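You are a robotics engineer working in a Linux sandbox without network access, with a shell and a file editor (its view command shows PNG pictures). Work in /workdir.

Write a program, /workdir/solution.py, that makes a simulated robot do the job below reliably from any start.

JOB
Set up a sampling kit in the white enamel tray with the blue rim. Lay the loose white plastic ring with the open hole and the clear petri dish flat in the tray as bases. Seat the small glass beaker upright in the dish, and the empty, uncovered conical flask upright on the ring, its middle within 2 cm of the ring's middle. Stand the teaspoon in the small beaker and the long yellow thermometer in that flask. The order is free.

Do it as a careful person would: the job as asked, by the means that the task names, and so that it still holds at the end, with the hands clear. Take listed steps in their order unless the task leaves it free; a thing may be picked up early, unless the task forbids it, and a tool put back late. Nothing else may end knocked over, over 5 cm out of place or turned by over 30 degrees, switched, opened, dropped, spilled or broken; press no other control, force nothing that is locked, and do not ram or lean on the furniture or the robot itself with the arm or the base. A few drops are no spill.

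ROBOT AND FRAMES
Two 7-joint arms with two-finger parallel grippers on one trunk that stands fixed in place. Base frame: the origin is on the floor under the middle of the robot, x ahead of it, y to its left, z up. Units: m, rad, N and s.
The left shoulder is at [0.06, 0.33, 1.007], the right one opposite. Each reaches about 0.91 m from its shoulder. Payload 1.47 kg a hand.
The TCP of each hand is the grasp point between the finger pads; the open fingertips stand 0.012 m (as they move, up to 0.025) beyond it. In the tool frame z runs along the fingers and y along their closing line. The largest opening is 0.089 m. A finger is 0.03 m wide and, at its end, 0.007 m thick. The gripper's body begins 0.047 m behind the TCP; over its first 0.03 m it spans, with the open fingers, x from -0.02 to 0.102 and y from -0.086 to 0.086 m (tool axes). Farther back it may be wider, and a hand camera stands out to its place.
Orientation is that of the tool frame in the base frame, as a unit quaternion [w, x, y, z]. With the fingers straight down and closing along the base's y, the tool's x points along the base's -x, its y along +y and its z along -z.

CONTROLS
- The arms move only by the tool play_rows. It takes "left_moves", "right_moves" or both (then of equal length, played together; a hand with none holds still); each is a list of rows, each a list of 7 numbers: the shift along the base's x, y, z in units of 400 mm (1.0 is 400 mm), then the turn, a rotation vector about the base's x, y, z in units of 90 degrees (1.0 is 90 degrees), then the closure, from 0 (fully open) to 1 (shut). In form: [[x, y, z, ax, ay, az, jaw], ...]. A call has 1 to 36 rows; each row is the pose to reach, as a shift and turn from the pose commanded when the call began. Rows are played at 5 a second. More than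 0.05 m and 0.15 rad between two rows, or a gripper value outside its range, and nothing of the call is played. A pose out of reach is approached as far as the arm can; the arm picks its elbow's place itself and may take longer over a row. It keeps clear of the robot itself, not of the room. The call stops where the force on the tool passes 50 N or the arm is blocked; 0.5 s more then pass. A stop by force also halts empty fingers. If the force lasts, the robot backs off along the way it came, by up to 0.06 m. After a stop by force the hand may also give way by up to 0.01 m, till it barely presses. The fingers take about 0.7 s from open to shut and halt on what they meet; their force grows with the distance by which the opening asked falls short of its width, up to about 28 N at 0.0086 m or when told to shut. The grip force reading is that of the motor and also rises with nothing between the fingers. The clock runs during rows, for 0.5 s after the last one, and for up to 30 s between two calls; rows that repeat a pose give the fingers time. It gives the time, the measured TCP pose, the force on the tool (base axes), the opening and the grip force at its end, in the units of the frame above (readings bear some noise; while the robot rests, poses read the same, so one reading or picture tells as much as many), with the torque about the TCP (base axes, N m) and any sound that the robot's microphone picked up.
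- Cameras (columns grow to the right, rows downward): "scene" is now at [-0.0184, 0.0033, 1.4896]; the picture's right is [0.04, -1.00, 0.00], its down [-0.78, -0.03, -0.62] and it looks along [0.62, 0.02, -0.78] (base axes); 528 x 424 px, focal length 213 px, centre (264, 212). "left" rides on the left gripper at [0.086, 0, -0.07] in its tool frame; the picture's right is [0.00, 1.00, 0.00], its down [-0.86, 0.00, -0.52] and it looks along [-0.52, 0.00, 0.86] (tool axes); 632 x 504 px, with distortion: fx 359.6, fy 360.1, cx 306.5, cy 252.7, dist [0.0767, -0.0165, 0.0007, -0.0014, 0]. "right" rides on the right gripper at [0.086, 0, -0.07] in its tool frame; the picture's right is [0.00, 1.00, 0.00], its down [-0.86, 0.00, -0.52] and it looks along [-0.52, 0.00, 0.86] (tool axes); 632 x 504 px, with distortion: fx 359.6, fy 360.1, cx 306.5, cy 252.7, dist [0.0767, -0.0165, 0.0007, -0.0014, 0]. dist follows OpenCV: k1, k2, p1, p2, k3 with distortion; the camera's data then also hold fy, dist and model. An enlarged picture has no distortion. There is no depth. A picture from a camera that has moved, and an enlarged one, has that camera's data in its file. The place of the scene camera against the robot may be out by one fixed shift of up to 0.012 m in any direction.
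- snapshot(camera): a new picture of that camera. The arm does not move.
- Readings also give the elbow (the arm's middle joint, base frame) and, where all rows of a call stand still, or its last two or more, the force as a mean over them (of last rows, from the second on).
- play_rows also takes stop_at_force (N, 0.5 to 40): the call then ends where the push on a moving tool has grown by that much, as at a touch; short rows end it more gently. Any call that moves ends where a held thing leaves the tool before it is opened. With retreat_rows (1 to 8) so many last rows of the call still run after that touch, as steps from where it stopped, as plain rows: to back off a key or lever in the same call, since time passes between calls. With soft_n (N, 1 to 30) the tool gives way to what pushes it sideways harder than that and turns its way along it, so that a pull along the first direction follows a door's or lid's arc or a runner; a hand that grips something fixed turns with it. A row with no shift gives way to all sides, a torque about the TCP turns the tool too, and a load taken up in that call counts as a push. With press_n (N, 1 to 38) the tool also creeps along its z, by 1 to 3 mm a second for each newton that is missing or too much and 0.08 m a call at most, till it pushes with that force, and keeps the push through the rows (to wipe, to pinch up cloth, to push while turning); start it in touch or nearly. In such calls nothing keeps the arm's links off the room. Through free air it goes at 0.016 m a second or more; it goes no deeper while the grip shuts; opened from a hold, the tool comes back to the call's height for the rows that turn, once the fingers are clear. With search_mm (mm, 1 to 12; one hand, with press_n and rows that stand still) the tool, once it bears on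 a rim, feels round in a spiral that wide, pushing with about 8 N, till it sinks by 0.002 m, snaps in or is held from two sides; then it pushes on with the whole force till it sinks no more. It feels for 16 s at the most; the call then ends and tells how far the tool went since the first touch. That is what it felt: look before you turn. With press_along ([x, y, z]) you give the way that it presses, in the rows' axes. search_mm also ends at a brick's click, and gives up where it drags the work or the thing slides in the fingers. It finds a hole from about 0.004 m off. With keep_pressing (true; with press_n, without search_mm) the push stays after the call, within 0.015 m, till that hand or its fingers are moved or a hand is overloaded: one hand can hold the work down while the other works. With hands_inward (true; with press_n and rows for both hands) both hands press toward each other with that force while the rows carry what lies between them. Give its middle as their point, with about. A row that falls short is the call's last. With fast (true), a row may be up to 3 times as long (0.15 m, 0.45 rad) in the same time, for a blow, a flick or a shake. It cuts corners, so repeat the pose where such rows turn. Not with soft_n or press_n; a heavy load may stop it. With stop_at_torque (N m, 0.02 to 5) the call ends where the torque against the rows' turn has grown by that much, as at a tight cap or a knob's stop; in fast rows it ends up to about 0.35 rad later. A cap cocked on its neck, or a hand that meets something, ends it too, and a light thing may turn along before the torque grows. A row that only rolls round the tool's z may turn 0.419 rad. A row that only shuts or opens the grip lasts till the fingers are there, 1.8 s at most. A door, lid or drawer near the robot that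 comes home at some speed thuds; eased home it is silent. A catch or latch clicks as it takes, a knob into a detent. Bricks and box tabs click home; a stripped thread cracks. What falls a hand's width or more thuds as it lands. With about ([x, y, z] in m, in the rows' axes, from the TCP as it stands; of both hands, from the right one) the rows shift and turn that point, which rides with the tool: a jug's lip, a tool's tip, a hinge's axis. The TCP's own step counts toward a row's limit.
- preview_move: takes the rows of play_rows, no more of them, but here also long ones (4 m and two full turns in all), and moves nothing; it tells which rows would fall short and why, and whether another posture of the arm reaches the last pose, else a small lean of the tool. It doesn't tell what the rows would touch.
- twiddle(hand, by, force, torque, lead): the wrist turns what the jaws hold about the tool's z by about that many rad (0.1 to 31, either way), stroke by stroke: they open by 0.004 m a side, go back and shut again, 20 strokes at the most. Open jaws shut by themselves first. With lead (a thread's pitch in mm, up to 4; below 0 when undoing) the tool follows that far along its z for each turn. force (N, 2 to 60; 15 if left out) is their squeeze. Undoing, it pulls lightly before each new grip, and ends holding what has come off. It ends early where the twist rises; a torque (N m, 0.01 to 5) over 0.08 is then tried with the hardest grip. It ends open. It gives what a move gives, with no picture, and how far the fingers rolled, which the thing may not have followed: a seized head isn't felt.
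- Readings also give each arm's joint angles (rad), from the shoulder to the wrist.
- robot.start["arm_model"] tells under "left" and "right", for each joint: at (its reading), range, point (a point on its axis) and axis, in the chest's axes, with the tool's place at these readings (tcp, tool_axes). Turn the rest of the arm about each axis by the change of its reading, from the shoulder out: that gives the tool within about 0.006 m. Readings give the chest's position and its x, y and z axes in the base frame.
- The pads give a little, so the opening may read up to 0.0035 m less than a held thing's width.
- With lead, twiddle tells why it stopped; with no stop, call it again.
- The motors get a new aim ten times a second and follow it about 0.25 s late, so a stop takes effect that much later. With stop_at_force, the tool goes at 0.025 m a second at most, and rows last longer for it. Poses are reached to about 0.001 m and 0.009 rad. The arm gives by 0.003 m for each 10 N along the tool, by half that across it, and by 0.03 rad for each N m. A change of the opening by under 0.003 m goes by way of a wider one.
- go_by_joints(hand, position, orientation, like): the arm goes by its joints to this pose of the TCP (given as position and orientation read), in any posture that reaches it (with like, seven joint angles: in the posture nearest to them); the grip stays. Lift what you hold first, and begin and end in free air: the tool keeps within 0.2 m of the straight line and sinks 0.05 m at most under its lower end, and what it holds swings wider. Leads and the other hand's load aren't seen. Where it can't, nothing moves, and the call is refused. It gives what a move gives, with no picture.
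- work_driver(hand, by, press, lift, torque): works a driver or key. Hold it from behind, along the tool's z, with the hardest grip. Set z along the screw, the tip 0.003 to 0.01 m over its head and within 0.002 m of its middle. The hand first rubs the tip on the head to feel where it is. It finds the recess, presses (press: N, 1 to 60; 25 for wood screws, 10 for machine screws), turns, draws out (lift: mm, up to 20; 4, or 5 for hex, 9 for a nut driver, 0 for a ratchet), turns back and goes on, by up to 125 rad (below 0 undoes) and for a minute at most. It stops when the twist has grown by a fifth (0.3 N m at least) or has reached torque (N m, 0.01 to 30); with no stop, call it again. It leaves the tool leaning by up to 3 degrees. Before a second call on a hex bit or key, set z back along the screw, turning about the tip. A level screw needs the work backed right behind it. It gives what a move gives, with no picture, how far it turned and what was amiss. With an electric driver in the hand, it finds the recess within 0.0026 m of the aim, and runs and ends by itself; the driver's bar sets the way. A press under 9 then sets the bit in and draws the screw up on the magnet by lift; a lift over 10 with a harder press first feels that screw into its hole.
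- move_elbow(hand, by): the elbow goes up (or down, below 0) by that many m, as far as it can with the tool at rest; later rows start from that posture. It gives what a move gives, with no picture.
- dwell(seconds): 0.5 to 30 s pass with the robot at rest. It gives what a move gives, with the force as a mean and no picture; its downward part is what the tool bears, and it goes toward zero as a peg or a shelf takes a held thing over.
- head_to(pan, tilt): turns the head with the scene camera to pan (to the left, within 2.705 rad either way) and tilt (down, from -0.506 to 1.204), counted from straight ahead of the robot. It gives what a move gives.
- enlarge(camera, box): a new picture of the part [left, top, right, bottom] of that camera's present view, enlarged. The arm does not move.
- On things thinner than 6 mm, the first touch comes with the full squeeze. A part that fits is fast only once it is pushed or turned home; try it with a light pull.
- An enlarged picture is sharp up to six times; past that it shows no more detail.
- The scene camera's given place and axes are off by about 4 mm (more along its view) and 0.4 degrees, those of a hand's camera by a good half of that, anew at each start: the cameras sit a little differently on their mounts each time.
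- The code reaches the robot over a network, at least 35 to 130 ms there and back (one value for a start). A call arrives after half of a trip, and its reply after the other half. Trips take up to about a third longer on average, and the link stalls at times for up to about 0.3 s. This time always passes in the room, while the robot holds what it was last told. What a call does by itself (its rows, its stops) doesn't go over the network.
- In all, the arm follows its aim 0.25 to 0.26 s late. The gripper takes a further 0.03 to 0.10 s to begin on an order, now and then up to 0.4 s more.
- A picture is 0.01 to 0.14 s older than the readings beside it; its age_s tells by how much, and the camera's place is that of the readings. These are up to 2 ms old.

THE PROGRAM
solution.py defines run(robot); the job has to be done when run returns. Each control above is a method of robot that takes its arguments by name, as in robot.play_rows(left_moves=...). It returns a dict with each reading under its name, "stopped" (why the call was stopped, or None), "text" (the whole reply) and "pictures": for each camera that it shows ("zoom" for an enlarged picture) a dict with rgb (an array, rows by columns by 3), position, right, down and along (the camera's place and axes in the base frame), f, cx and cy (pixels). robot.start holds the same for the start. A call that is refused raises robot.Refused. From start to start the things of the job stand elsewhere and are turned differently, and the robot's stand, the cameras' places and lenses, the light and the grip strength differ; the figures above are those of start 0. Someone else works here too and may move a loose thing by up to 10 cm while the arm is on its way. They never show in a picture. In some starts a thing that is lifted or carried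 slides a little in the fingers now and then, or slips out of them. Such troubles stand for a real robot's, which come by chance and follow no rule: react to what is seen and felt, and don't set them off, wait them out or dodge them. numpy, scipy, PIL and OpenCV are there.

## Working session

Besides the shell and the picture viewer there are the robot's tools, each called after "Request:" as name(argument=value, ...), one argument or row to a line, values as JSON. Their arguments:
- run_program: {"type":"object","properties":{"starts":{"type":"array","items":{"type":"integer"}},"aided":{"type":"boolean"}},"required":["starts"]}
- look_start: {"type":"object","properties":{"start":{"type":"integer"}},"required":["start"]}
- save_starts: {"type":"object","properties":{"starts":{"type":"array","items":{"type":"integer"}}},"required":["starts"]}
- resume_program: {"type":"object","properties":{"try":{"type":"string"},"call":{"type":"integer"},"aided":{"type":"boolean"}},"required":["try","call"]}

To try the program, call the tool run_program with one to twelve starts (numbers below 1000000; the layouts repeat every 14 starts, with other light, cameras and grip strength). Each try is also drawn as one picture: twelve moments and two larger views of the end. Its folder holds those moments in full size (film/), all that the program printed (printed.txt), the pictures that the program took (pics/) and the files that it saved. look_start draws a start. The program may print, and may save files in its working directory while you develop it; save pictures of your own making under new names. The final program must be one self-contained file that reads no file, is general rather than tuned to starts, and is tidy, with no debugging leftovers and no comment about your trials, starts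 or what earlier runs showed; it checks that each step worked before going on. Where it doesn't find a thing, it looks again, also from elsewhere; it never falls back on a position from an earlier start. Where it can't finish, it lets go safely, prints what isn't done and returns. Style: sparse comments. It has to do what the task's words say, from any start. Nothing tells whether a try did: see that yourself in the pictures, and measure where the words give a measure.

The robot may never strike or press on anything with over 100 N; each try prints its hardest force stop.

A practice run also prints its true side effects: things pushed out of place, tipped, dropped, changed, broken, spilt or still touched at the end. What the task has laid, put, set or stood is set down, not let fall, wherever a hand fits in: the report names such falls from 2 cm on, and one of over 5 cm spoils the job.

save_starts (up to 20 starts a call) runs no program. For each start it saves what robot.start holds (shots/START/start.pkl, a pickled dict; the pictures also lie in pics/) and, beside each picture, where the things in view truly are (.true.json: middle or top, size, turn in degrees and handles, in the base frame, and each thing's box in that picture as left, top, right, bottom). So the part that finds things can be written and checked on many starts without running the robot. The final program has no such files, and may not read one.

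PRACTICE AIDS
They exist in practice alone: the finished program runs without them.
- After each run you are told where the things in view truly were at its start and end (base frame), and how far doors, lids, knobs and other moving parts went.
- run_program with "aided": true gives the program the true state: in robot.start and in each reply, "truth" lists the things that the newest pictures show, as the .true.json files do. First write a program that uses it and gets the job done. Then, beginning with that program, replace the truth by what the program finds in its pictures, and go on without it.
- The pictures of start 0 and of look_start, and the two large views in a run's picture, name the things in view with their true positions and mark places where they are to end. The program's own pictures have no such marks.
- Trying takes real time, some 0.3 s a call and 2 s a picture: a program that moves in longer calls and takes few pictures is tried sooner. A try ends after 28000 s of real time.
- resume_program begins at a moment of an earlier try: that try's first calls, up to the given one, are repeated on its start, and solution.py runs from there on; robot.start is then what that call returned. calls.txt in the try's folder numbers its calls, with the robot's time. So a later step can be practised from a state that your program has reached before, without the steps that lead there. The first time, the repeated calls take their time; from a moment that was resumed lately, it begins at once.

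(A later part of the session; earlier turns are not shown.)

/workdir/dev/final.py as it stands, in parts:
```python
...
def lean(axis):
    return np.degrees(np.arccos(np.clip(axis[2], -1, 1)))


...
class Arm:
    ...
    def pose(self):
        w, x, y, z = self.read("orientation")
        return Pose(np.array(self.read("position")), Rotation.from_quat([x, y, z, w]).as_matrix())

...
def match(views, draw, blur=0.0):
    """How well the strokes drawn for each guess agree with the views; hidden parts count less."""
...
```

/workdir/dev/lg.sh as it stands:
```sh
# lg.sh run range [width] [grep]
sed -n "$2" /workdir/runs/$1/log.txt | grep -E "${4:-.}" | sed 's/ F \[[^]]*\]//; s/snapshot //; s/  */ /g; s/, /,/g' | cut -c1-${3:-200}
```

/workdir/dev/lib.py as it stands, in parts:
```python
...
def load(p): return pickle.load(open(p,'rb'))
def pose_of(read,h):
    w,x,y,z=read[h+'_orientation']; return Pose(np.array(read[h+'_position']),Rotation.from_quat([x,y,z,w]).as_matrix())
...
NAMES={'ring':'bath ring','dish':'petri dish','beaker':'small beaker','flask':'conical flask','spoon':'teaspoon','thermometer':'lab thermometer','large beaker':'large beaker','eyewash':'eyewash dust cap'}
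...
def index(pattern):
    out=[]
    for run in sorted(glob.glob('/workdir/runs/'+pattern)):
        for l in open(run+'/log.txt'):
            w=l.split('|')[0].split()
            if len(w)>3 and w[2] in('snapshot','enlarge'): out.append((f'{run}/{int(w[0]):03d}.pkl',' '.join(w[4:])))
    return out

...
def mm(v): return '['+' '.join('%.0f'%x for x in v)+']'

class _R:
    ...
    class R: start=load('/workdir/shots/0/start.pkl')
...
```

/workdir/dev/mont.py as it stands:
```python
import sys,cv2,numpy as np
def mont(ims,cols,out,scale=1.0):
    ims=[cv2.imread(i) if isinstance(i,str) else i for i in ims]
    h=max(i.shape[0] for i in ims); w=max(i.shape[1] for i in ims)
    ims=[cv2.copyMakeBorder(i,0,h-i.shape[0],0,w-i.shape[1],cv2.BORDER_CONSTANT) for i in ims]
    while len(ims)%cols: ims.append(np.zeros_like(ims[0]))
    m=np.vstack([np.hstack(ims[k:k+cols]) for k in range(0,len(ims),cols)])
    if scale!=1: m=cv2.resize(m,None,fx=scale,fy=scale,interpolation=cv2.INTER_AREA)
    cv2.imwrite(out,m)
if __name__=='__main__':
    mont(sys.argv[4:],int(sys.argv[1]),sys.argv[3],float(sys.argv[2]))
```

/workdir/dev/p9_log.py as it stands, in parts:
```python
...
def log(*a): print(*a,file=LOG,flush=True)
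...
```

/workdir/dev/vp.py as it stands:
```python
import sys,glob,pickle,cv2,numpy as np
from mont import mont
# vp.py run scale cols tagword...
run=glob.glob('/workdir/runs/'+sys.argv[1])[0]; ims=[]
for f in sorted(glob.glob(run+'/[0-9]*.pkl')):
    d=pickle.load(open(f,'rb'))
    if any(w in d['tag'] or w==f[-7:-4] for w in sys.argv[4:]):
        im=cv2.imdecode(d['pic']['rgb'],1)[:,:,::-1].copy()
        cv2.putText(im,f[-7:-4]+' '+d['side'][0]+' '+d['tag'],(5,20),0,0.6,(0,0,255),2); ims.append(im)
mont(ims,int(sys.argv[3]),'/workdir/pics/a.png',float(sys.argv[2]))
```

```bash
cd /workdir/dev; sh lg.sh 015_start41 '232,330p' 190 | grep -v '^[0-9]* [0-9.]* \(left\|right\) survey' 
```

```text
132 347.7 l 1 [0.4355,-0.2008,0.9966] open 0.0887 
133 351.4 l 16 sf [0.4361,-0.2204,0.9237] open 0.0887 
134 351.4 left at beaker | 
 still_there beaker True stayed 0.38 err [-2,0,-2] 0.1s
135 353.2 l 3 [0.4355,-0.2205,0.9241] open 0.0762 ['beaker [0.435,-0.22,0.898] y-55 t1 z0.85']
136 355.4 l 8 [0.4354,-0.2211,1.0023] open 0.0754 ['beaker [0.433,-0.221,0.959] y-61 t3 z0.908']
137 361.5 l 26 [0.5182,0.3506,1.0063] open 0.0742 ['beaker [0.514,0.348,0.962] y-19 t6 z0.908']
138 361.5 left align beaker 0.075 | 
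139 361.5 enlarge scene align beaker 0.075 | 
 in_hand beaker 0.52 [0.518 0.348 0.959] lean 2 err [4,1,-3] 3.2s
 find dish 0.36 [0.514 0.348 0.859] lean 0 err [0,-1,-2] 1.2s
 settle dish True stayed 0.33 err [0,-1,-2] 0.1s
140 367.5 l 4 [0.5149,0.3479,1.0266] open 0.0742 ['beaker [0.511,0.346,0.982] y-19 t5 z0.929']
141 367.5 left align beaker 0.075 | 
142 367.5 enlarge scene align beaker 0.075 | 
 in_hand beaker 0.51 [0.514 0.346 0.981] lean 0 err [3,0,-1] 3.3s
 find dish 0.38 [0.514 0.348 0.859] lean 0 err [0,-1,-2] 1.2s
 settle dish True stayed 0.38 err [0,-1,-2] 0.1s
143 373.1 l 1 [0.5155,0.3495,1.0251] open 0.0742 ['beaker [0.512,0.348,0.98] y-19 t4 z0.928']
144 376.7 l 15 sf [0.5156,0.3493,0.9671] open 0.0742 ['beaker [0.512,0.348,0.922] y-19 t4 z0.87']
145 376.7 left align beaker 0.018 | 
146 376.7 enlarge scene align beaker 0.018 | 
 in_hand beaker 0.49 [0.516 0.349 0.919] lean 1 err [4,1,-3] 3.2s
 find dish 0.32 [0.514 0.348 0.859] lean 0 err [0,-1,-2] 1.2s
 settle dish True stayed 0.32 err [0,-1,-2] 0.1s
147 382.4 l 2 [0.5153,0.3488,0.9694] open 0.0742 ['beaker [0.511,0.347,0.925] y-19 t6 z0.871']
148 382.4 left align beaker 0.018 | 
149 382.4 enlarge scene align beaker 0.018 | 
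 in_hand beaker 0.56 [0.51 0.345 0.925] lean 7 err [-1,-2,0] 2.7s
 find dish 0.32 [0.514 0.348 0.859] lean 0 err [0,-1,-2] 1.1s
 settle dish True stayed 0.32 err [0,-1,-2] 0.1s
150 388.2 l 6 [0.515,0.3484,0.9666] open 0.0742 ['beaker [0.516,0.349,0.922] y-19 t2 z0.872']
151 388.2 left align beaker 0.018 | 
152 388.2 enlarge scene align beaker 0.018 | 
 in_hand beaker 0.55 [0.517 0.346 0.923] lean 4 err [1,-3,1] 2.9s
 find dish 0.35 [0.516 0.348 0.859] lean 0 err [2,-1,-2] 1.1s
 settle dish True stayed 0.35 err [2,-1,-2] 0.1s
153 393.7 l 3 [0.5172,0.3498,0.9654] open 0.0742 ['beaker [0.515,0.349,0.92] y-19 t2 z0.87']
 lower beaker False yaw -45 above 0.0178 22.2s
154 396.6 l 12 [0.5161,0.3503,1.0325] open 0.074 ['beaker [0.513,0.349,0.985] y-19 t3 z0.934']
155 397.6 l 1 [0.5154,0.35,1.0225] open 0.074 ['beaker [0.513,0.348,0.975] y-19 t3 z0.924']
156 397.6 left align beaker 0.075 | 
157 397.6 enlarge scene align beaker 0.075 | 
 in_hand beaker 0.45 [0.518 0.35 0.972] lean 4 err [5,2,-2] 2.3s
 find dish 0.38 [0.514 0.348 0.859] lean 0 err [0,-1,-2] 0.9s
 settle dish True stayed 0.38 err [0,-1,-2] 0.1s
158 402.3 l 3 [0.5152,0.3488,1.0293] open 0.074 ['beaker [0.51,0.347,0.982] y-19 t7 z0.928']
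159 402.3 left align beaker 0.075 | 
160 402.3 enlarge scene align beaker 0.075 | 
 in_hand beaker 0.48 [0.514 0.348 0.98 ] lean 1 err [4,1,-2] 3.0s
 find dish 0.37 [0.514 0.348 0.859] lean 0 err [0,-1,-2] 1.2s
 settle dish True stayed 0.37 err [0,-1,-2] 0.1s
161 407.7 l 2 [0.5145,0.3473,1.0273] open 0.074 ['beaker [0.51,0.346,0.98] y-19 t6 z0.927']
162 411.3 l 15 sf [0.5144,0.348,0.971] open 0.074 ['beaker [0.51,0.346,0.924] y-19 t6 z0.87']
163 411.3 left align beaker 0.018 | 
164 411.3 enlarge scene align beaker 0.018 | 
 in_hand beaker 0.48 [0.515 0.348 0.919] lean 1 err [5,1,-5] 3.0s
 find dish 0.33 [0.514 0.347 0.859] lean 0 err [0,-2,-2] 0.9s
 settle dish True stayed 0.33 err [0,-2,-2] 0.1s
165 416.2 l 1 [0.515,0.3474,0.9737] open 0.074 ['beaker [0.51,0.345,0.926] y-19 t7 z0.873']
166 420.2 l 36 sf [0.5148,0.3473,0.9607] open 0.074 STOP row 17 (left hand): touch ['beaker [0.51,0.346,0.913] y-19 t7 z0.859']
167 423.9 l 16 [0.5152,0.3473,0.963] open 0.074 ['beaker [0.51,0.346,0.915] y-19 t6 z0.862']
168 425.6 l 16 sf [0.5145,0.3474,0.9606] open 0.074 STOP row 5 (left hand): touch ['beaker [0.509,0.346,0.913] y-19 t7 z0.859']
 lower beaker True yaw -45 above 0.0043 12.0s
169 426.9 l 3 [0.5145,0.3475,0.9606] open 0.0888 ['dish [0.511,0.347,0.861] y-150 t0 z0.854','beaker [0.509,0.346,0.911] y-20 t10 z0.854']
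170 429.7 l 11 [0.4997,0.3594,1.0496] open 0.0888 
171 429.7 left put beaker | 
172 429.7 enlarge scene put beaker | 
 find beaker 0.52 [0.516 0.348 0.904] lean 0 err [7,2,-7] 1.1s
 settle beaker True stayed 0.50 err [7,2,-7] 0.1s
173 433.5 l 9 [0.3705,0.4993,1.2187] open 0.0888 
 plan spoon left yaw 0 tilt 0 n 1 1.3s
174 438.3 l 15 [0.5432,0.118,0.9672] open 0.0294 
175 438.3 left ready spoon | 
 find spoon 0.22 [ 0.378 -0.087 0.855] lean 92 err [-120,-207,-6] 0.5s
 settle spoon True stayed 0.49 err [-2,0,-2] 0.1s
176 439.8 l 1 [0.5416,0.1204,0.9519] open 0.0294 
177 443.1 l 14 sf [0.5415,0.1203,0.8831] open 0.0294 
178 443.1 left at spoon | 
 still_there spoon True stayed 0.31 err [-2,0,-2] 0.2s
179 445.5 l 15 sf [0.5413,0.1201,0.879] open 0.0294 STOP row 7 (left hand): touch 
180 447.1 l 3 [0.5413,0.12,0.8792] open 0.0089 ['teaspoon [0.498,0.12,0.861] y180 t2 z0.854']
181 448.6 l 5 [0.5411,0.12,0.9334] open 0.0089 ['teaspoon [0.498,0.12,0.915] y-180 t2 z0.908']
182 454.5 l 25 [0.5259,0.3309,1.0937] open 0.0084 ['teaspoon [0.531,0.322,1.049] y121 t79 z0.978']
183 454.5 left align spoon 0.121 | 
184 454.5 enlarge scene align spoon 0.121 | 
 in_hand spoon 0.45 [0.536 0.32 1.044] lean 12 err [5,-2,-4] 1.0s
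 find beaker 0.34 [0.515 0.348 0.904] lean 0 err [6,2,-7] 0.7s
 settle beaker True stayed 0.34 err [6,2,-7] 0.1s
185 457.9 l 4 [0.5239,0.3328,1.0956] open 0.0084 ['teaspoon [0.526,0.322,1.05] y144 t79 z0.979']
186 457.9 left align spoon 0.121 | 
187 457.9 enlarge scene align spoon 0.121 | 
 in_hand spoon 0.44 [0.525 0.319 1.045] lean 14 err [-1,-3,-5] 1.3s
 find beaker 0.32 [0.515 0.348 0.904] lean 0 err [6,2,-7] 0.8s
 settle beaker True stayed 0.33 err [6,2,-7] 0.1s
188 462.1 l 6 [0.5258,0.3321,1.0964] open 0.0084 ['teaspoon [0.532,0.323,1.051] y114 t79 z0.981']
189 462.1 left align spoon 0.121 | 
190 462.1 enlarge scene align spoon 0.121 | 
 in_hand spoon 0.48 [0.536 0.322 1.044] lean 13 err [4,-1,-7] 1.3s
```

```bash
cd /workdir/dev; export OMP_NUM_THREADS=1; cat > t39.py <<'EOF'
from lib import *
name=sys.argv[1]
for f,t in index('01[2-9]*'):
    if t.startswith('at '+name): at=load(f); first=True
    if t.startswith('align '+name) and first:
        first=False; d=load(f); h=d['arm']; pose=pose_of(d['read'],h); p0=pose_of(at['read'],h)
        T=d['truth'][NAMES[name]]; T0=at['truth'][NAMES[name]]
        c=pose.R.T@(np.array(T['centre'])-pose.p); c0=p0.R.T@(np.array(T0['centre'])-p0.p)
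        print(f[14:-4],h[0],'tilt %.0f'%(180-lean(p0.R[:,2])),mm(c0*1000),mm((c-c0)*1000),'t',T['tilt'],'open',d['read'][h+'_opening'],'force',d['read'][h+'_gripper_force'],'F',d['read'][h+'_force'])
print(T)
EOF
python t39.py beaker; sh lg.sh 015_start39 '1,400p' 170 'ring|TROUBLE' | head -70
```

```text
012_start1/048 l tilt 15 [-7 -1 28] [0 1 0] t 0 open 0.0751 force 27.2 F [-0.6, 0.3, -1.3]
012_start3/070 l tilt 15 [-7 2 27] [3 -4 2] t 4 open 0.0742 force 25.0 F [0.3, -0.3, -1.2]
012_start6/047 l tilt 15 [-5 -1 27] [-0 1 1] t 0 open 0.0761 force 23.4 F [0.0, 0.2, -1.6]
013_start10/054 l tilt 15 [-8 0 28] [0 -1 0] t 0 open 0.0755 force 28.1 F [0.2, -0.4, -1.2]
013_start11/048 l tilt 15 [-6 -1 26] [-0 1 1] t 0 open 0.0744 force 25.4 F [0.3, -0.4, -1.1]
013_start12/080 l tilt 30 [-16 -0 23] [-1 1 -1] t 1 open 0.0758 force 27.0 F [-0.3, 0.4, -0.4]
013_start12/116 l tilt 30 [-16 0 23] [1 0 -1] t 1 open 0.0755 force 27.4 F [-0.4, 0.1, -0.1]
013_start13/049 l tilt 15 [-7 1 26] [-0 -2 1] t 1 open 0.076 force 27.9 F [-0.1, -0.1, -0.2]
013_start13/100 l tilt 15 [-7 1 27] [1 -1 0] t 0 open 0.0762 force 27.2 F [0.2, -0.9, -1.7]
013_start4/048 l tilt 15 [-7 -1 27] [0 1 0] t 1 open 0.076 force 28.3 F [0.1, 0.5, -1.9]
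013_start5/047 l tilt 15 [-8 1 27] [0 -1 0] t 0 open 0.0762 force 27.7 F [-0.1, 0.2, -0.9]
013_start7/048 l tilt 15 [-8 -0 27] [0 1 1] t 0 open 0.0756 force 27.6 F [0.4, -0.7, -1.4]
013_start8/047 l tilt 15 [-8 1 25] [0 -1 -0] t 1 open 0.0758 force 27.7 F [-0.1, 0.0, -0.8]
013_start9/055 l tilt 15 [-7 -1 29] [0 2 0] t 0 open 0.0754 force 22.4 F [-0.9, -0.3, -0.6]
014_start10/047 l tilt 15 [-8 -0 27] [-1 3 3] t 4 open 0.0746 force 25.4 F [0.6, 0.3, -1.2]
014_start28/048 l tilt 15 [-6 -0 26] [-0 -0 1] t 0 open 0.076 force 27.7 F [0.3, -0.2, -0.3]
014_start29/048 l tilt 15 [-7 1 26] [1 -1 0] t 1 open 0.075 force 27.3 F [-0.3, 0.5, -1.5]
014_start3/047 l tilt 15 [-7 0 26] [2 -2 -5] t 2 open 0.0742 force 26.3 F [-0.6, 0.0, -1.0]
014_start30/063 r tilt 30 [-13 -0 21] [-15 0 24] t 0 open 0.075 force 21.9 F [-1.2, 0.1, -0.6]
014_start31/047 l tilt 15 [-8 0 26] [0 -1 -0] t 1 open 0.0756 force 27.4 F [-0.1, 0.3, -0.5]
014_start32/048 l tilt 15 [-7 1 27] [-0 -2 1] t 0 open 0.0758 force 27.1 F [0.8, -0.6, -1.3]
014_start33/047 l tilt 15 [-7 1 26] [0 -1 1] t 0 open 0.076 force 22.1 F [0.4, -0.3, -1.7]
014_start34/048 l tilt 15 [-6 1 26] [1 -2 -1] t 0 open 0.0764 force 27.2 F [1.1, -0.3, -1.2]
014_start35/047 l tilt 15 [-8 1 28] [0 -0 1] t 0 open 0.0756 force 21.7 F [-0.3, 0.4, -0.7]
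014_start36/047 l tilt 15 [-9 -1 26] [1 0 -0] t 1 open 0.0762 force 27.6 F [0.1, -0.1, -1.5]
014_start37/048 l tilt 15 [-6 -2 26] [0 3 1] t 0 open 0.0743 force 27.6 F [0.4, -0.2, -1.9]
015_start28/048 l tilt 15 [-6 1 25] [-1 -1 1] t 1 open 0.0761 force 27.4 F [-0.1, -0.6, -0.9]
015_start38/052 l tilt 15 [-5 1 28] [-0 -1 1] t 0 open 0.0759 force 28.3 F [0.7, 0.8, -0.5]
015_start39/048 l tilt 15 [-7 -0 28] [-0 0 0] t 0 open 0.0748 force 19.7 F [0.7, -0.2, -2.2]
015_start40/051 l tilt 15 [-7 -1 26] [0 2 1] t 0 open 0.0744 force 27.6 F [-0.4, 0.0, -1.0]
015_start41/054 l tilt 15 [-9 -1 24] [-8 -6 26] t 9 open 0.0758 force 25.2 F [-0.1, 0.2, -1.2]
015_start41/138 l tilt 15 [-7 -1 25] [-5 6 18] t 6 open 0.0742 force 23.0 F [0.5, -0.9, -0.7]
015_start42/048 l tilt 15 [-7 1 27] [0 -1 -0] t 0 open 0.0761 force 27.7 F [0.3, -0.1, -0.7]
015_start43/055 l tilt 15 [-9 -1 27] [-0 2 0] t 1 open 0.0753 force 27.4 F [-0.8, 0.0, -0.9]
015_start44/048 r tilt 30 [-14 -2 22] [0 1 1] t 0 open 0.0758 force 27.9 F [1.1, 0.1, -0.7]
015_start45/055 l tilt 15 [-7 0 28] [1 -0 0] t 0 open 0.0751 force 24.5 F [0.2, -0.2, -1.0]
015_start46/048 l tilt 15 [-6 0 25] [-0 -1 0] t 1 open 0.0764 force 24.5 F [0.4, -0.2, -1.1]
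015_start47/047 l tilt 15 [-7 1 25] [2 2 -1] t 3 open 0.0739 force 27.4 F [0.3, -0.3, -1.4]
015_start48/048 l tilt 15 [-6 1 26] [0 -2 -1] t 0 open 0.0764 force 27.6 F [-0.9, 0.1, -1.1]
{'name': 'small beaker', 'centre': [0.466, 0.429, 0.982], 'size': [0.077, 0.075, 0.096], 'yaw': 101.0, 'tilt': 0, 'foot_top_z': [0.933, 1.03]}
2 14.4 r 33 [0.3702,-0.4998,1.2169] open 0.0891 ['ring [0.698,-0.679,1.032] y180 t0 z1.026']
3 15.5 go_by_joints r 0 [0.37,-0.4993,1.217] open 0.0891 ['ring [0.404,-0.06,0.856] y180 t0 z0.85','ring [0.698,-0.679,1.032] y180 t0 z1.026']
4 17.7 l 8 [0.3798,0.2401,1.2321] open 0.089 ['ring [0.404,-0.06,0.856] y180 t0 z0.85']
 find ring 0.62 [ 0.404 -0.06 0.857] lean 0 err [0,0,1] 5.7s
 settle ring True stayed 0.00 err [0,0,1] 0.0s
 plan ring left yaw -60 tilt 0 n 1 3.7s
64 173.7 left ready ring | 
 find ring 0.67 [ 0.403 -0.062 0.857] lean 0 err [-1,-2,1] 0.5s
 settle ring True stayed 0.67 err [-1,-2,1] 0.1s
67 178.6 left at ring | 
 still_there ring True stayed 0.52 err [-1,-2,1] 0.2s
70 183.6 l 3 [0.3633,-0.0852,0.8761] open 0.0439 ['ring [0.402,-0.064,0.856] y179 t0 z0.85']
71 185.1 l 5 [0.3634,-0.0851,0.9303] open 0.0439 ['ring [0.402,-0.063,0.911] y179 t0 z0.904']
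72 188.4 l 12 [0.3971,0.1024,0.9364] open 0.0439 ['ring [0.429,0.133,0.917] y-167 t0 z0.91']
73 188.4 left align ring 0.055 | 
74 188.4 enlarge scene align ring 0.055 | 
 in_hand ring 0.43 [0.428 0.133 0.918] lean 3 err [-1,0,1] 3.0s
75 192.9 l 3 [0.397,0.1054,0.9346] open 0.0439 ['ring [0.431,0.136,0.916] y-167 t4 z0.904']
76 195.4 l 10 sf [0.3972,0.105,0.8964] open 0.0439 ['ring [0.431,0.136,0.878] y-167 t4 z0.866']
77 195.4 left align ring 0.018 | 
78 195.4 enlarge scene align ring 0.018 | 
 in_hand ring 0.44 [0.431 0.135 0.878] lean 4 err [0,-1,0] 2.7s
79 199.5 l 3 [0.3968,0.104,0.8986] open 0.0439 ['ring [0.429,0.135,0.88] y-167 t1 z0.872']
80 202.4 l 36 sf [0.3964,0.1033,0.8901] open 0.0439 STOP row 11 (left hand): touch ['ring [0.429,0.134,0.871] y-167 t1 z0.863']
 lower ring False yaw -45 above 0.0099 6.0s
81 204.9 l 10 [0.3959,0.1034,0.9455] open 0.0439 ['ring [0.428,0.135,0.927] y-167 t1 z0.919']
82 206.0 l 1 [0.3961,0.1033,0.9365] open 0.0439 ['ring [0.429,0.134,0.917] y-167 t1 z0.91']
83 206.0 left align ring 0.055 | 
84 206.0 enlarge scene align ring 0.055 | 
 in_hand ring 0.43 [0.428 0.134 0.918] lean 3 err [-1,0,1] 3.6s
85 211.0 l 3 [0.3974,0.1039,0.9336] open 0.0439 ['ring [0.431,0.135,0.916] y-167 t4 z0.904']
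86 213.6 l 10 sf [0.3966,0.1054,0.8963] open 0.0439 ['ring [0.43,0.136,0.879] y-167 t4 z0.867']
87 213.6 left align ring 0.018 | 
88 213.6 enlarge scene align ring 0.018 | 
 in_hand ring 0.43 [0.431 0.136 0.879] lean 3 err [1,0,0] 2.9s
89 217.9 l 3 [0.3966,0.104,0.8977] open 0.0439 ['ring [0.429,0.135,0.879] y-167 t1 z0.871']
90 220.4 l 36 sf [0.3969,0.1044,0.89] open 0.0439 STOP row 10 (left hand): touch ['ring [0.43,0.135,0.871] y-167 t1 z0.864']
 lower ring False yaw -45 above 0.0100 6.8s
91 223.0 l 10 [0.3966,0.1037,0.9465] open 0.0439 ['ring [0.429,0.135,0.928] y-167 t1 z0.92']
92 224.0 l 1 [0.3967,0.1038,0.9362] open 0.0439 ['ring [0.429,0.135,0.917] y-167 t1 z0.909']
93 224.0 left align ring 0.055 | 
94 224.0 enlarge scene align ring 0.055 | 
 in_hand ring 0.42 [0.428 0.134 0.918] lean 3 err [-1,-1,1] 3.1s
95 228.4 l 3 [0.3975,0.1044,0.9339] open 0.0439 ['ring [0.431,0.135,0.916] y-167 t3 z0.905']
96 231.0 l 10 sf [0.3969,0.1041,0.8961] open 0.0439 ['ring [0.43,0.135,0.878] y-167 t4 z0.867']
97 231.0 left align ring 0.018 | 
98 231.0 enlarge scene align ring 0.018 | 
 in_hand ring 0.43 [0.431 0.134 0.879] lean 3 err [0,-1,0] 2.9s
99 235.2 l 2 [0.3971,0.104,0.8983] open 0.0439 ['ring [0.43,0.135,0.879] y-167 t1 z0.871']
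100 237.8 l 36 sf [0.3968,0.104,0.89] open 0.0439 STOP row 11 (left hand): touch ['ring [0.429,0.135,0.871] y-167 t1 z0.863']
 lower ring False yaw -45 above 0.0099 6.3s
101 240.4 l 10 [0.3966,0.1045,0.9462] open 0.0439 ['ring [0.429,0.135,0.927] y-167 t1 z0.919']
102 241.4 l 1 [0.3964,0.1053,0.936] open 0.0439 ['ring [0.429,0.136,0.917] y-167 t1 z0.909']
103 241.4 left align ring 0.055 | 
104 241.4 enlarge scene align ring 0.055 | 
 in_hand ring 0.42 [0.428 0.136 0.919] lean 3 err [-1,0,2] 2.8s
105 245.7 l 3 [0.397,0.1054,0.9326] open 0.0439 ['ring [0.431,0.136,0.915] y-167 t4 z0.903']
106 248.3 l 10 sf [0.3961,0.1043,0.8956] open 0.0439 ['ring [0.43,0.135,0.878] y-167 t4 z0.866']
107 248.3 left align ring 0.018 | 
108 248.3 enlarge scene align ring 0.018 | 
 in_hand ring 0.44 [0.43 0.135 0.879] lean 4 err [0,0,1] 2.7s
109 252.5 l 3 [0.3967,0.1036,0.8978] open 0.0439 ['ring [0.429,0.135,0.879] y-167 t1 z0.871']
110 255.2 l 36 sf [0.3967,0.104,0.89] open 0.0439 STOP row 11 (left hand): touch ['ring [0.429,0.135,0.871] y-167 t1 z0.863']
 lower ring False yaw -45 above 0.0101 5.8s
111 257.8 l 10 [0.3965,0.1041,0.9452] open 0.0439 ['ring [0.429,0.135,0.927] y-167 t1 z0.918']
112 258.7 l 1 [0.3969,0.1039,0.9349] open 0.0439 ['ring [0.429,0.135,0.916] y-167 t1 z0.908']
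113 258.7 left align ring 0.055 | 
114 258.7 enlarge scene align ring 0.055 | 
 in_hand ring 0.42 [0.428 0.135 0.917] lean 4 err [-1,0,1] 3.0s
115 263.4 l 4 [0.3966,0.1042,0.9327] open 0.0439 ['ring [0.43,0.135,0.916] y-167 t4 z0.903']
```

```bash
cd /workdir/dev; export OMP_NUM_THREADS=1; grep -E '^(7[0-9]|80|81|9[0]|100) ' ../runs/015_start39/log.txt | cut -c1-260; sh lg.sh 015_start39 '1,500p' 200 'TROUBLE|plan|lower' ; python vp.py 015_start39 1 2 077 078 064 067
```

```text
70 183.6  l 3  [0.3633, -0.0852, 0.8761] F [-0.2, 0.2, 0.6] open 0.0439   ['ring [0.402, -0.064, 0.856] y179 t0 z0.85']
71 185.1  l 5  [0.3634, -0.0851, 0.9303] F [0.7, -0.2, -0.9] open 0.0439   ['ring [0.402, -0.063, 0.911] y179 t0 z0.904']
72 188.4  l 12  [0.3971, 0.1024, 0.9364] F [-0.1, -0.4, -0.5] open 0.0439   ['ring [0.429, 0.133, 0.917] y-167 t0 z0.91']
73 188.4 snapshot left align ring 0.055 | 
74 188.4 enlarge scene align ring 0.055 | 
75 192.9  l 3  [0.397, 0.1054, 0.9346] F [-0.3, 0.4, -1.1] open 0.0439   ['ring [0.431, 0.136, 0.916] y-167 t4 z0.904']
76 195.4  l 10 sf [0.3972, 0.105, 0.8964] F [0.1, 0.7, -0.2] open 0.0439   ['ring [0.431, 0.136, 0.878] y-167 t4 z0.866']
77 195.4 snapshot left align ring 0.018 | 
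78 195.4 enlarge scene align ring 0.018 | 
79 199.5  l 3  [0.3968, 0.104, 0.8986] F [0.8, 0.4, -0.4] open 0.0439   ['ring [0.429, 0.135, 0.88] y-167 t1 z0.872']
80 202.4  l 36 sf [0.3964, 0.1033, 0.8901] F [-0.6, -0.5, 0.0] open 0.0439 STOP row 11 (left hand): touch  ['ring [0.429, 0.134, 0.871] y-167 t1 z0.863']
81 204.9  l 10  [0.3959, 0.1034, 0.9455] F [0.5, 0.2, 0.1] open 0.0439   ['ring [0.428, 0.135, 0.927] y-167 t1 z0.919']
90 220.4  l 36 sf [0.3969, 0.1044, 0.89] F [0.8, -0.4, -0.5] open 0.0439 STOP row 10 (left hand): touch  ['ring [0.43, 0.135, 0.871] y-167 t1 z0.864']
100 237.8  l 36 sf [0.3968, 0.104, 0.89] F [-0.2, -0.4, -0.6] open 0.0439 STOP row 11 (left hand): touch  ['ring [0.429, 0.135, 0.871] y-167 t1 z0.863']
 plan dish left yaw -75 tilt 0 n 1 2.2s
 lower dish True yaw -30 above 0.0018 5.4s
 plan beaker left yaw -75 tilt 15 n 1 2.4s
 lower beaker True yaw -60 above 0.0001 8.5s
 plan ring left yaw -60 tilt 0 n 1 3.7s
 lower ring False yaw -45 above 0.0099 6.0s
 lower ring False yaw -45 above 0.0100 6.8s
 lower ring False yaw -45 above 0.0099 6.3s
 lower ring False yaw -45 above 0.0101 5.8s
 lower ring False yaw -45 above 0.0101 5.9s
 lower ring False yaw -45 above 0.0098 5.4s
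TROUBLE the ring does not go onto its seat
 plan spoon left yaw 0 tilt 0 n 1 1.5s
 lower spoon True yaw -75 above 0.0050 9.1s
 plan ring left yaw -60 tilt 0 n 1 3.4s
 lower ring True yaw -45 above -0.0005 5.9s
 plan flask right yaw -15 tilt 30 n 3 2.6s
 lower flask True yaw 90 above -0.0033 10.5s
 plan thermometer left yaw -90 tilt 0 n 1 2.7s
 lower thermometer True yaw -90 above 0.0014 9.1s
```

View /workdir/pics/a.png

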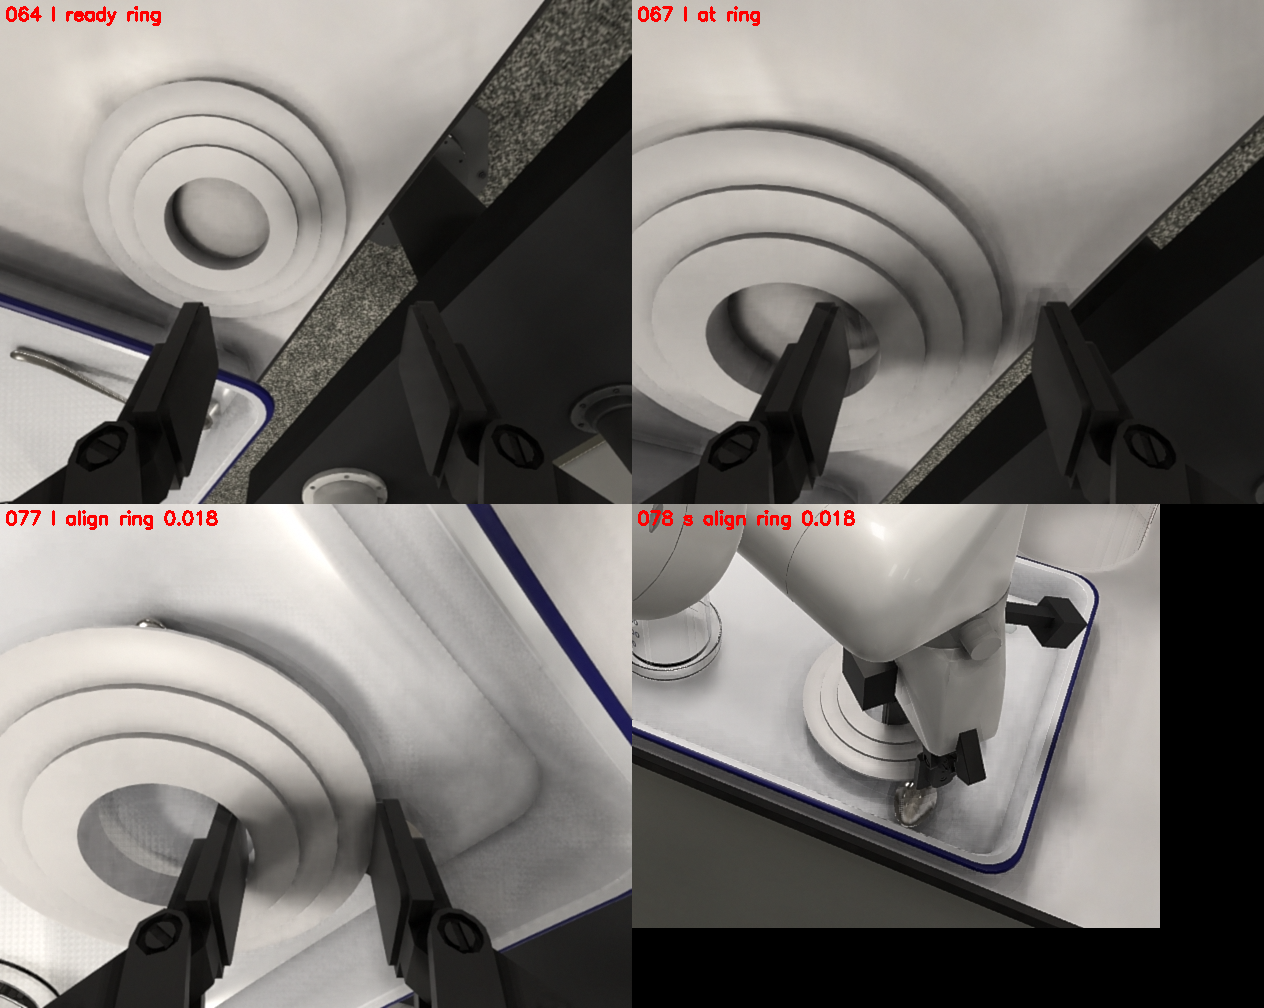

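```bash
cd /workdir/dev; export OMP_NUM_THREADS=1; sh lg.sh 015_start39 '1,500p' 200 'find spoon|settle spoon'; for r in ../runs/01[45]*; do echo $r $(grep -m1 'find spoon' $r/log.txt | cut -c1-90) $(grep -m1 'find flask' $r/log.txt | cut -c9-20) $(grep -m1 'find thermo' $r/log.txt | cut -c9-26) $(grep -m1 'find dish' $r/log.txt | cut -c9-20) $(grep -m1 'find beaker' $r/log.txt | cut -c9-20) $(grep -m1 'find ring' $r/log.txt | cut -c9-20); done; python vp.py 015_start39 1 2 'survey 1'
```

```text
 find spoon 0.37 [0.412 0.093 0.862] lean 92 err [0,-2,1] 1.5s
 settle spoon False stayed 0.00 0.0s
 find spoon 0.39 [0.413 0.094 0.862] lean 92 err [0,-1,1] 2.3s
 settle spoon True stayed 0.00 err [0,-1,1] 0.0s
 find spoon 0.48 [0.416 0.096 0.862] lean 92 err [3,1,1] 0.5s
 settle spoon True stayed 0.47 err [3,1,1] 0.0s
 find spoon 0.19 [0.443 0.369 0.862] lean 92 err [7,50,-60] 2.0s
 find spoon 0.21 [ 0.776 -0.137 0.858] lean 92 err [340,-456,-64] 2.1s
../runs/014_start10 find spoon 0.51 [0.435 0.146 0.861] lean 92 err [1, 1, 0] 2.0s flask 0.38 thermometer 0.50 dish 0.64 [ beaker 0.55 ring 0.65 [
../runs/014_start28 find spoon 0.53 [0.449 0.14 0.859] lean 92 err [1, 0, -2] 2.2s flask 0.40 thermometer 0.43 dish 0.53 [ beaker 0.47 ring 0.64 [
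../runs/014_start29 find spoon 0.55 [0.499 0.194 0.86 ] lean 92 err [1, -1, -1] 2.1s flask 0.30 thermometer 0.46 dish 0.50 [ beaker 0.51 ring 0.64 [
../runs/014_start3 find spoon 0.59 [0.499 0.18 0.86 ] lean 92 err [1, 0, -1] 2.2s flask 0.36 thermometer 0.49 dish 0.63 [ beaker 0.52 ring 0.62 [
../runs/014_start30 find spoon 0.44 [0.448 0.084 0.857] lean 92 err [0, 0, -4] 2.1s flask 0.34 thermometer 0.48 dish 0.60 [ beaker 0.48 ring 0.71 [
../runs/014_start31 find spoon 0.60 [0.499 0.179 0.86 ] lean 92 err [1, -1, -1] 2.3s flask 0.40 thermometer 0.53 dish 0.68 [ beaker 0.52 ring 0.64 [
../runs/014_start32 find spoon 0.43 [0.417 0.044 0.861] lean 92 err [1, -1, 0] 1.9s flask 0.41 thermometer 0.50 dish 0.55 [ beaker 0.47 ring 0.60 [
../runs/014_start33 find spoon 0.52 [0.458 0.094 0.861] lean 92 err [-1, -1, 0] 2.1s flask 0.42 thermometer 0.50 dish 0.60 [ beaker 0.46 ring 0.70 [
../runs/014_start34 find spoon 0.49 [0.448 0.2 0.859] lean 92 err [0, -1, -2] 1.6s flask 0.33 thermometer 0.48 dish 0.59 [ beaker 0.53 ring 0.61 [
../runs/014_start35 find spoon 0.48 [0.448 0.094 0.861] lean 92 err [0, 0, 0] 2.1s flask 0.35 thermometer 0.48 dish 0.61 [ beaker 0.49 ring 0.68 [
../runs/014_start36 find spoon 0.49 [0.418 0.144 0.86 ] lean 92 err [-1, -1, -1] 2.1s flask 0.44 thermometer 0.49 dish 0.64 [ beaker 0.48 ring 0.63 [
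../runs/014_start37 find spoon 0.58 [0.498 0.172 0.86 ] lean 92 err [0, 0, -1] 2.3s flask 0.46 thermometer 0.47 dish 0.59 [ beaker 0.52 ring 0.63 [
../runs/015_start28 find spoon 0.54 [0.449 0.14 0.859] lean 92 err [1, 0, -2] 1.7s flask 0.40 thermometer 0.43 dish 0.50 [ beaker 0.51 ring 0.64 [
../runs/015_start38 find spoon 0.54 [0.434 0.145 0.861] lean 92 err [0, 0, 0] 1.8s flask 0.43 thermometer 0.54 dish 0.68 [ beaker 0.56 ring 0.65 [
../runs/015_start39 find spoon 0.37 [0.412 0.093 0.862] lean 92 err [0, -2, 1] 1.5s flask 0.27 thermometer 0.51 dish 0.52 [ beaker 0.50 ring 0.62 [
../runs/015_start40 find spoon 0.58 [0.447 0.143 0.86 ] lean 92 err [-1, -1, -1] 2.1s flask 0.43 thermometer 0.51 dish 0.58 [ beaker 0.49 ring 0.67 [
../runs/015_start41 find spoon 0.59 [0.497 0.119 0.859] lean 92 err [-1, -1, -2] 2.1s flask 0.41 thermometer 0.52 dish 0.54 [ beaker 0.56 ring 0.71 [
../runs/015_start42 find spoon 0.56 [0.448 0.138 0.86 ] lean 92 err [0, -2, -1] 2.0s flask 0.45 thermometer 0.49 dish 0.55 [ beaker 0.55 ring 0.64 [
../runs/015_start43 find spoon 0.53 [0.499 0.195 0.862] lean 92 err [1, 0, 1] 1.9s flask 0.32 thermometer 0.47 dish 0.55 [ beaker 0.50 ring 0.66 [
../runs/015_start44 find spoon 0.51 [0.446 0.083 0.859] lean 92 err [-2, -1, -2] 2.1s flask 0.39 thermometer 0.54 dish 0.67 [ beaker 0.52 ring 0.71 [
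../runs/015_start45 find spoon 0.50 [0.499 0.179 0.861] lean 92 err [1, -1, 0] 1.9s flask 0.32 thermometer 0.47 dish 0.58 [ beaker 0.51 ring 0.59 [
../runs/015_start46 find spoon 0.41 [0.416 0.044 0.858] lean 92 err [0, -1, -3] 1.7s flask 0.41 thermometer 0.51 dish 0.61 [ beaker 0.47 ring 0.64 [
../runs/015_start47 find spoon 0.50 [0.459 0.096 0.859] lean 92 err [0, 1, -2] 1.9s flask 0.42 thermometer 0.53 dish 0.63 [ beaker 0.45 ring 0.71 [
../runs/015_start48 find spoon 0.51 [0.447 0.2 0.859] lean 92 err [-1, -1, -2] 2.1s flask 0.42 thermometer 0.49 dish 0.64 [ beaker 0.57 ring 0.61 [
```

View /workdir/pics/a.png

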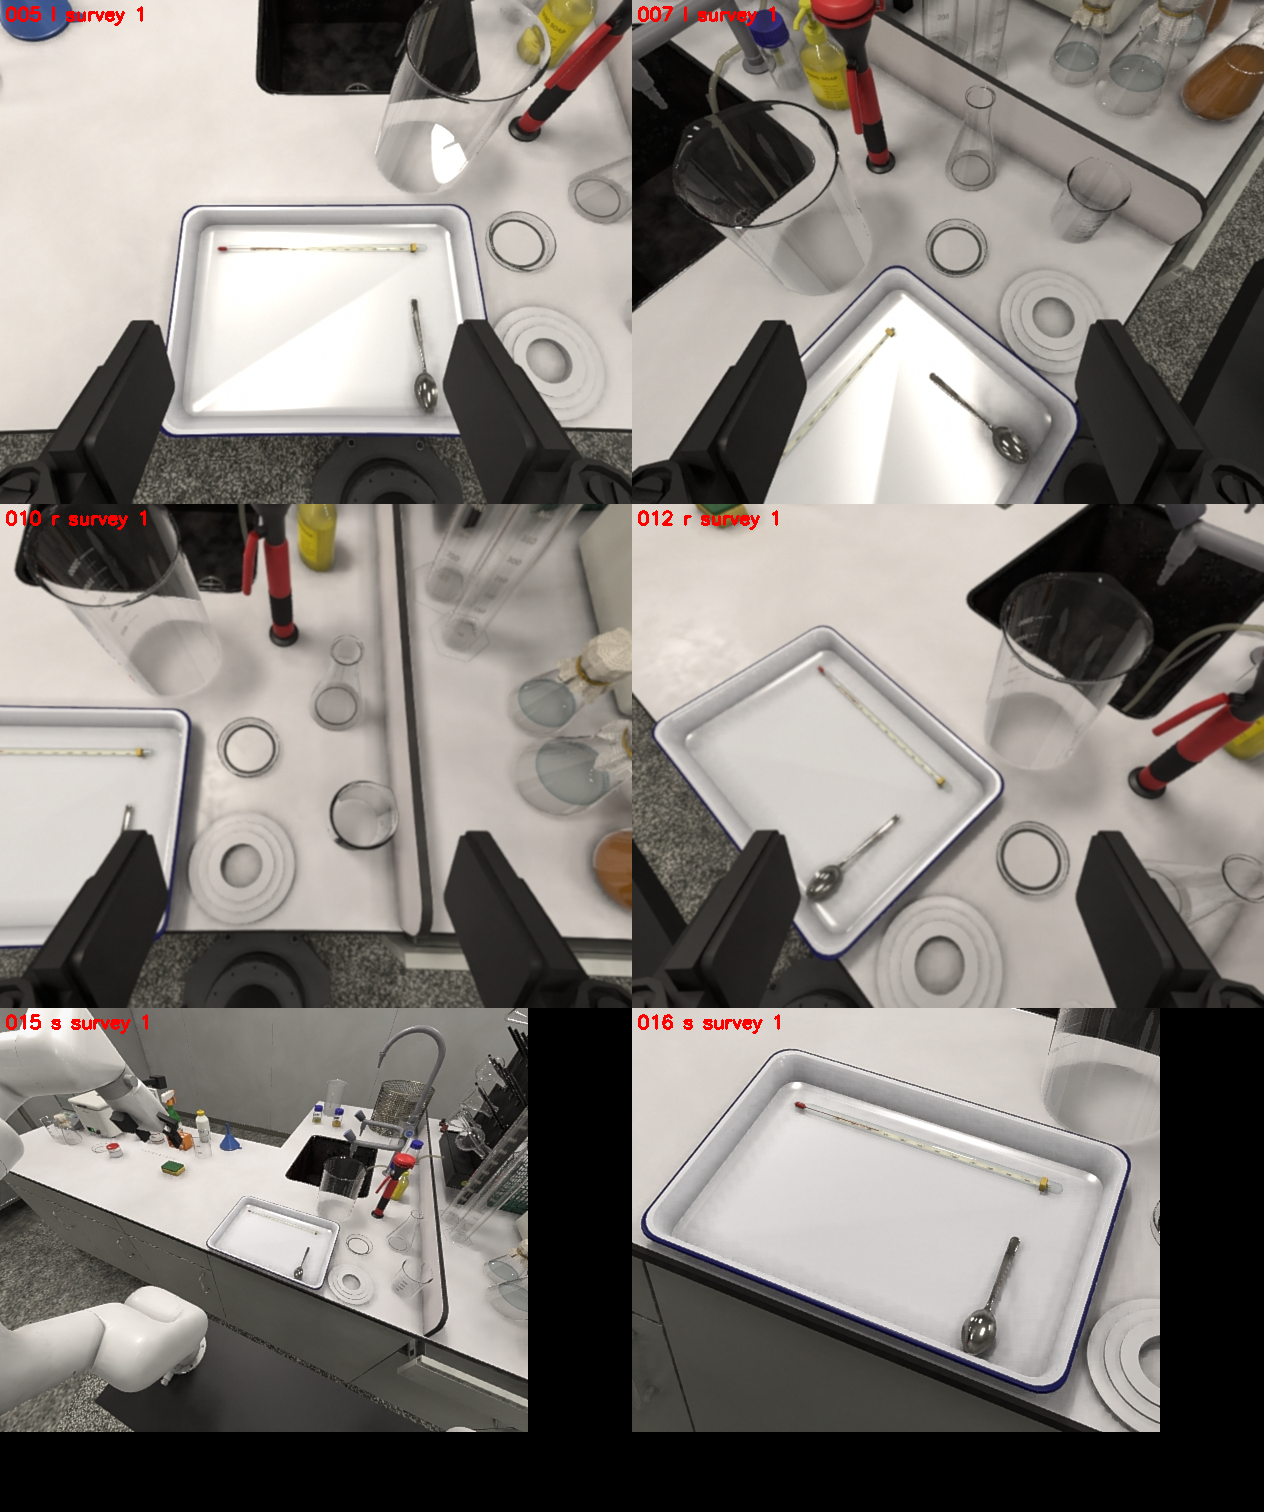

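```bash
cd /workdir/dev; export OMP_NUM_THREADS=1; cat > t40.py <<'EOF'
import glob,re,collections,numpy as np
S=collections.defaultdict(list)
for run in sorted(glob.glob('/workdir/runs/01[3-9]*')):
    tag=''
    for l in open(run+'/log.txt'):
        w=l.split('|')[0].split()
        if len(w)>4 and w[2] in('snapshot','enlarge'): tag=w[4]+(w[5] if w[4]=='survey' and w[5]=='1' else '')
        m=re.match(r'\s+find (\w+) ([-\d.]+) .*err \[(.*)\]',l)
        if m:
            e=np.linalg.norm(eval(m[3])); S[m[1],tag,e<12].append((float(m[2]),run[-11:]))
for k in sorted(S):
    v=sorted(S[k]); a=[x[0] for x in v]
    print(k,len(v),np.percentile(a,[0,10,50,90,100]).round(2), v[:2] if k[2] else v[-3:])
EOF
python t40.py
```

```text
('beaker', 'again', np.True_) 2 [0.65 0.66 0.69 0.72 0.73] [(0.65, '/013_start9'), (0.73, '013_start10')]
('beaker', 'align', np.True_) 141 [0.32 0.49 0.54 0.58 0.65] [(0.32, '015_start41'), (0.32, '015_start41')]
('beaker', 'put', np.True_) 34 [0.52 0.61 0.66 0.7  0.71] [(0.52, '015_start41'), (0.53, '013_start12')]
('beaker', 'ready', np.False_) 1 [0.75 0.75 0.75 0.75 0.75] [(0.75, '015_start40')]
('beaker', 'ready', np.True_) 41 [0.56 0.66 0.7  0.75 0.78] [(0.56, '014_start30'), (0.6, '015_start44')]
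('beaker', 'survey', np.True_) 54 [0.34 0.49 0.53 0.57 0.62] [(0.34, '015_start41'), (0.46, '013_start12')]
('beaker', 'survey1', np.True_) 33 [0.38 0.45 0.5  0.56 0.58] [(0.38, '/013_start5'), (0.41, '/013_start4')]
('dish', 'again', np.True_) 5 [0.49 0.53 0.71 0.74 0.76] [(0.49, '013_start12'), (0.59, '015_start45')]
('dish', 'align', np.True_) 119 [0.27 0.29 0.36 0.41 0.45] [(0.27, '013_start10'), (0.27, '013_start11')]
('dish', 'put', np.True_) 34 [0.41 0.43 0.48 0.52 0.69] [(0.41, '014_start30'), (0.42, '014_start31')]
('dish', 'ready', np.True_) 39 [0.69 0.71 0.76 0.8  0.85] [(0.69, '014_start30'), (0.69, '015_start43')]
('dish', 'survey', np.True_) 66 [0.25 0.26 0.29 0.32 0.43] [(0.25, '015_start42'), (0.25, '015_start42')]
('dish', 'survey1', np.True_) 33 [0.49 0.52 0.59 0.64 0.68] [(0.49, '/013_start4'), (0.5, '014_start29')]
('flask', 'align', np.True_) 104 [0.31 0.34 0.42 0.49 0.54] [(0.31, '014_start37'), (0.32, '/013_start9')]
('flask', 'put', np.True_) 32 [0.36 0.39 0.46 0.5  0.53] [(0.36, '015_start38'), (0.36, '015_start45')]
('flask', 'ready', np.False_) 1 [0.47 0.47 0.47 0.47 0.47] [(0.47, '/013_start8')]
('flask', 'ready', np.True_) 43 [0.28 0.47 0.53 0.56 0.67] [(0.28, '013_start10'), (0.39, '013_start10')]
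('flask', 'survey', np.True_) 54 [0.25 0.3  0.39 0.45 0.48] [(0.25, '/013_start5'), (0.25, '015_start39')]
('flask', 'survey1', np.True_) 33 [0.27 0.32 0.4  0.45 0.46] [(0.27, '015_start39'), (0.3, '014_start29')]
('ring', 'again', np.True_) 1 [0.61 0.61 0.61 0.61 0.61] [(0.61, '014_start36')]
('ring', 'align', np.False_) 1 [0.25 0.25 0.25 0.25 0.25] [(0.25, '015_start42')]
('ring', 'align', np.True_) 107 [0.22 0.49 0.54 0.57 0.6 ] [(0.22, '015_start28'), (0.23, '015_start42')]
('ring', 'put', np.True_) 33 [0.57 0.63 0.65 0.68 0.7 ] [(0.57, '014_start30'), (0.58, '015_start43')]
('ring', 'ready', np.True_) 36 [0.64 0.66 0.72 0.76 0.78] [(0.64, '014_start37'), (0.65, '015_start43')]
('ring', 'survey', np.True_) 54 [0.51 0.54 0.58 0.63 0.67] [(0.51, '/013_start4'), (0.53, '/013_start4')]
('ring', 'survey1', np.False_) 2 [0.65 0.65 0.66 0.68 0.68] [(0.65, '015_start38'), (0.68, '014_start35')]
('ring', 'survey1', np.True_) 31 [0.59 0.61 0.64 0.71 0.71] [(0.59, '015_start45'), (0.6, '014_start32')]
('spoon', 'again', np.True_) 1 [0.57 0.57 0.57 0.57 0.57] [(0.57, '014_start28')]
('spoon', 'put', np.False_) 20 [0.24 0.25 0.31 0.34 0.37] [(0.34, '/013_start9'), (0.35, '/014_start3'), (0.37, '014_start36')]
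('spoon', 'ready', np.False_) 16 [0.22 0.25 0.33 0.4  0.4 ] [(0.39, '015_start45'), (0.4, '014_start36'), (0.4, '014_start37')]
('spoon', 'ready', np.True_) 33 [0.39 0.43 0.49 0.53 0.59] [(0.39, '014_start28'), (0.39, '015_start28')]
('spoon', 'survey', np.False_) 82 [0.12 0.15 0.19 0.24 0.28] [(0.26, '014_start10'), (0.27, '014_start32'), (0.28, '014_start33')]
('spoon', 'survey', np.True_) 15 [0.2  0.37 0.5  0.58 0.58] [(0.2, '/013_start4'), (0.37, '015_start28')]
('spoon', 'survey1', np.True_) 33 [0.37 0.43 0.51 0.58 0.6 ] [(0.37, '015_start39'), (0.41, '/013_start4')]
('thermometer', 'put', np.False_) 20 [0.2  0.27 0.3  0.32 0.34] [(0.32, '/014_start3'), (0.33, '014_start36'), (0.34, '014_start10')]
('thermometer', 'ready', np.True_) 32 [0.67 0.71 0.73 0.75 0.76] [(0.67, '014_start30'), (0.7, '015_start43')]
('thermometer', 'survey', np.False_) 66 [0.1  0.12 0.15 0.17 0.19] [(0.18, '014_start33'), (0.19, '014_start31'), (0.19, '014_start31')]
('thermometer', 'survey', np.True_) 21 [0.34 0.42 0.49 0.52 0.56] [(0.34, '015_start28'), (0.37, '015_start28')]
('thermometer', 'survey1', np.True_) 33 [0.43 0.46 0.5  0.53 0.54] [(0.43, '014_start28'), (0.43, '015_start28')]
```

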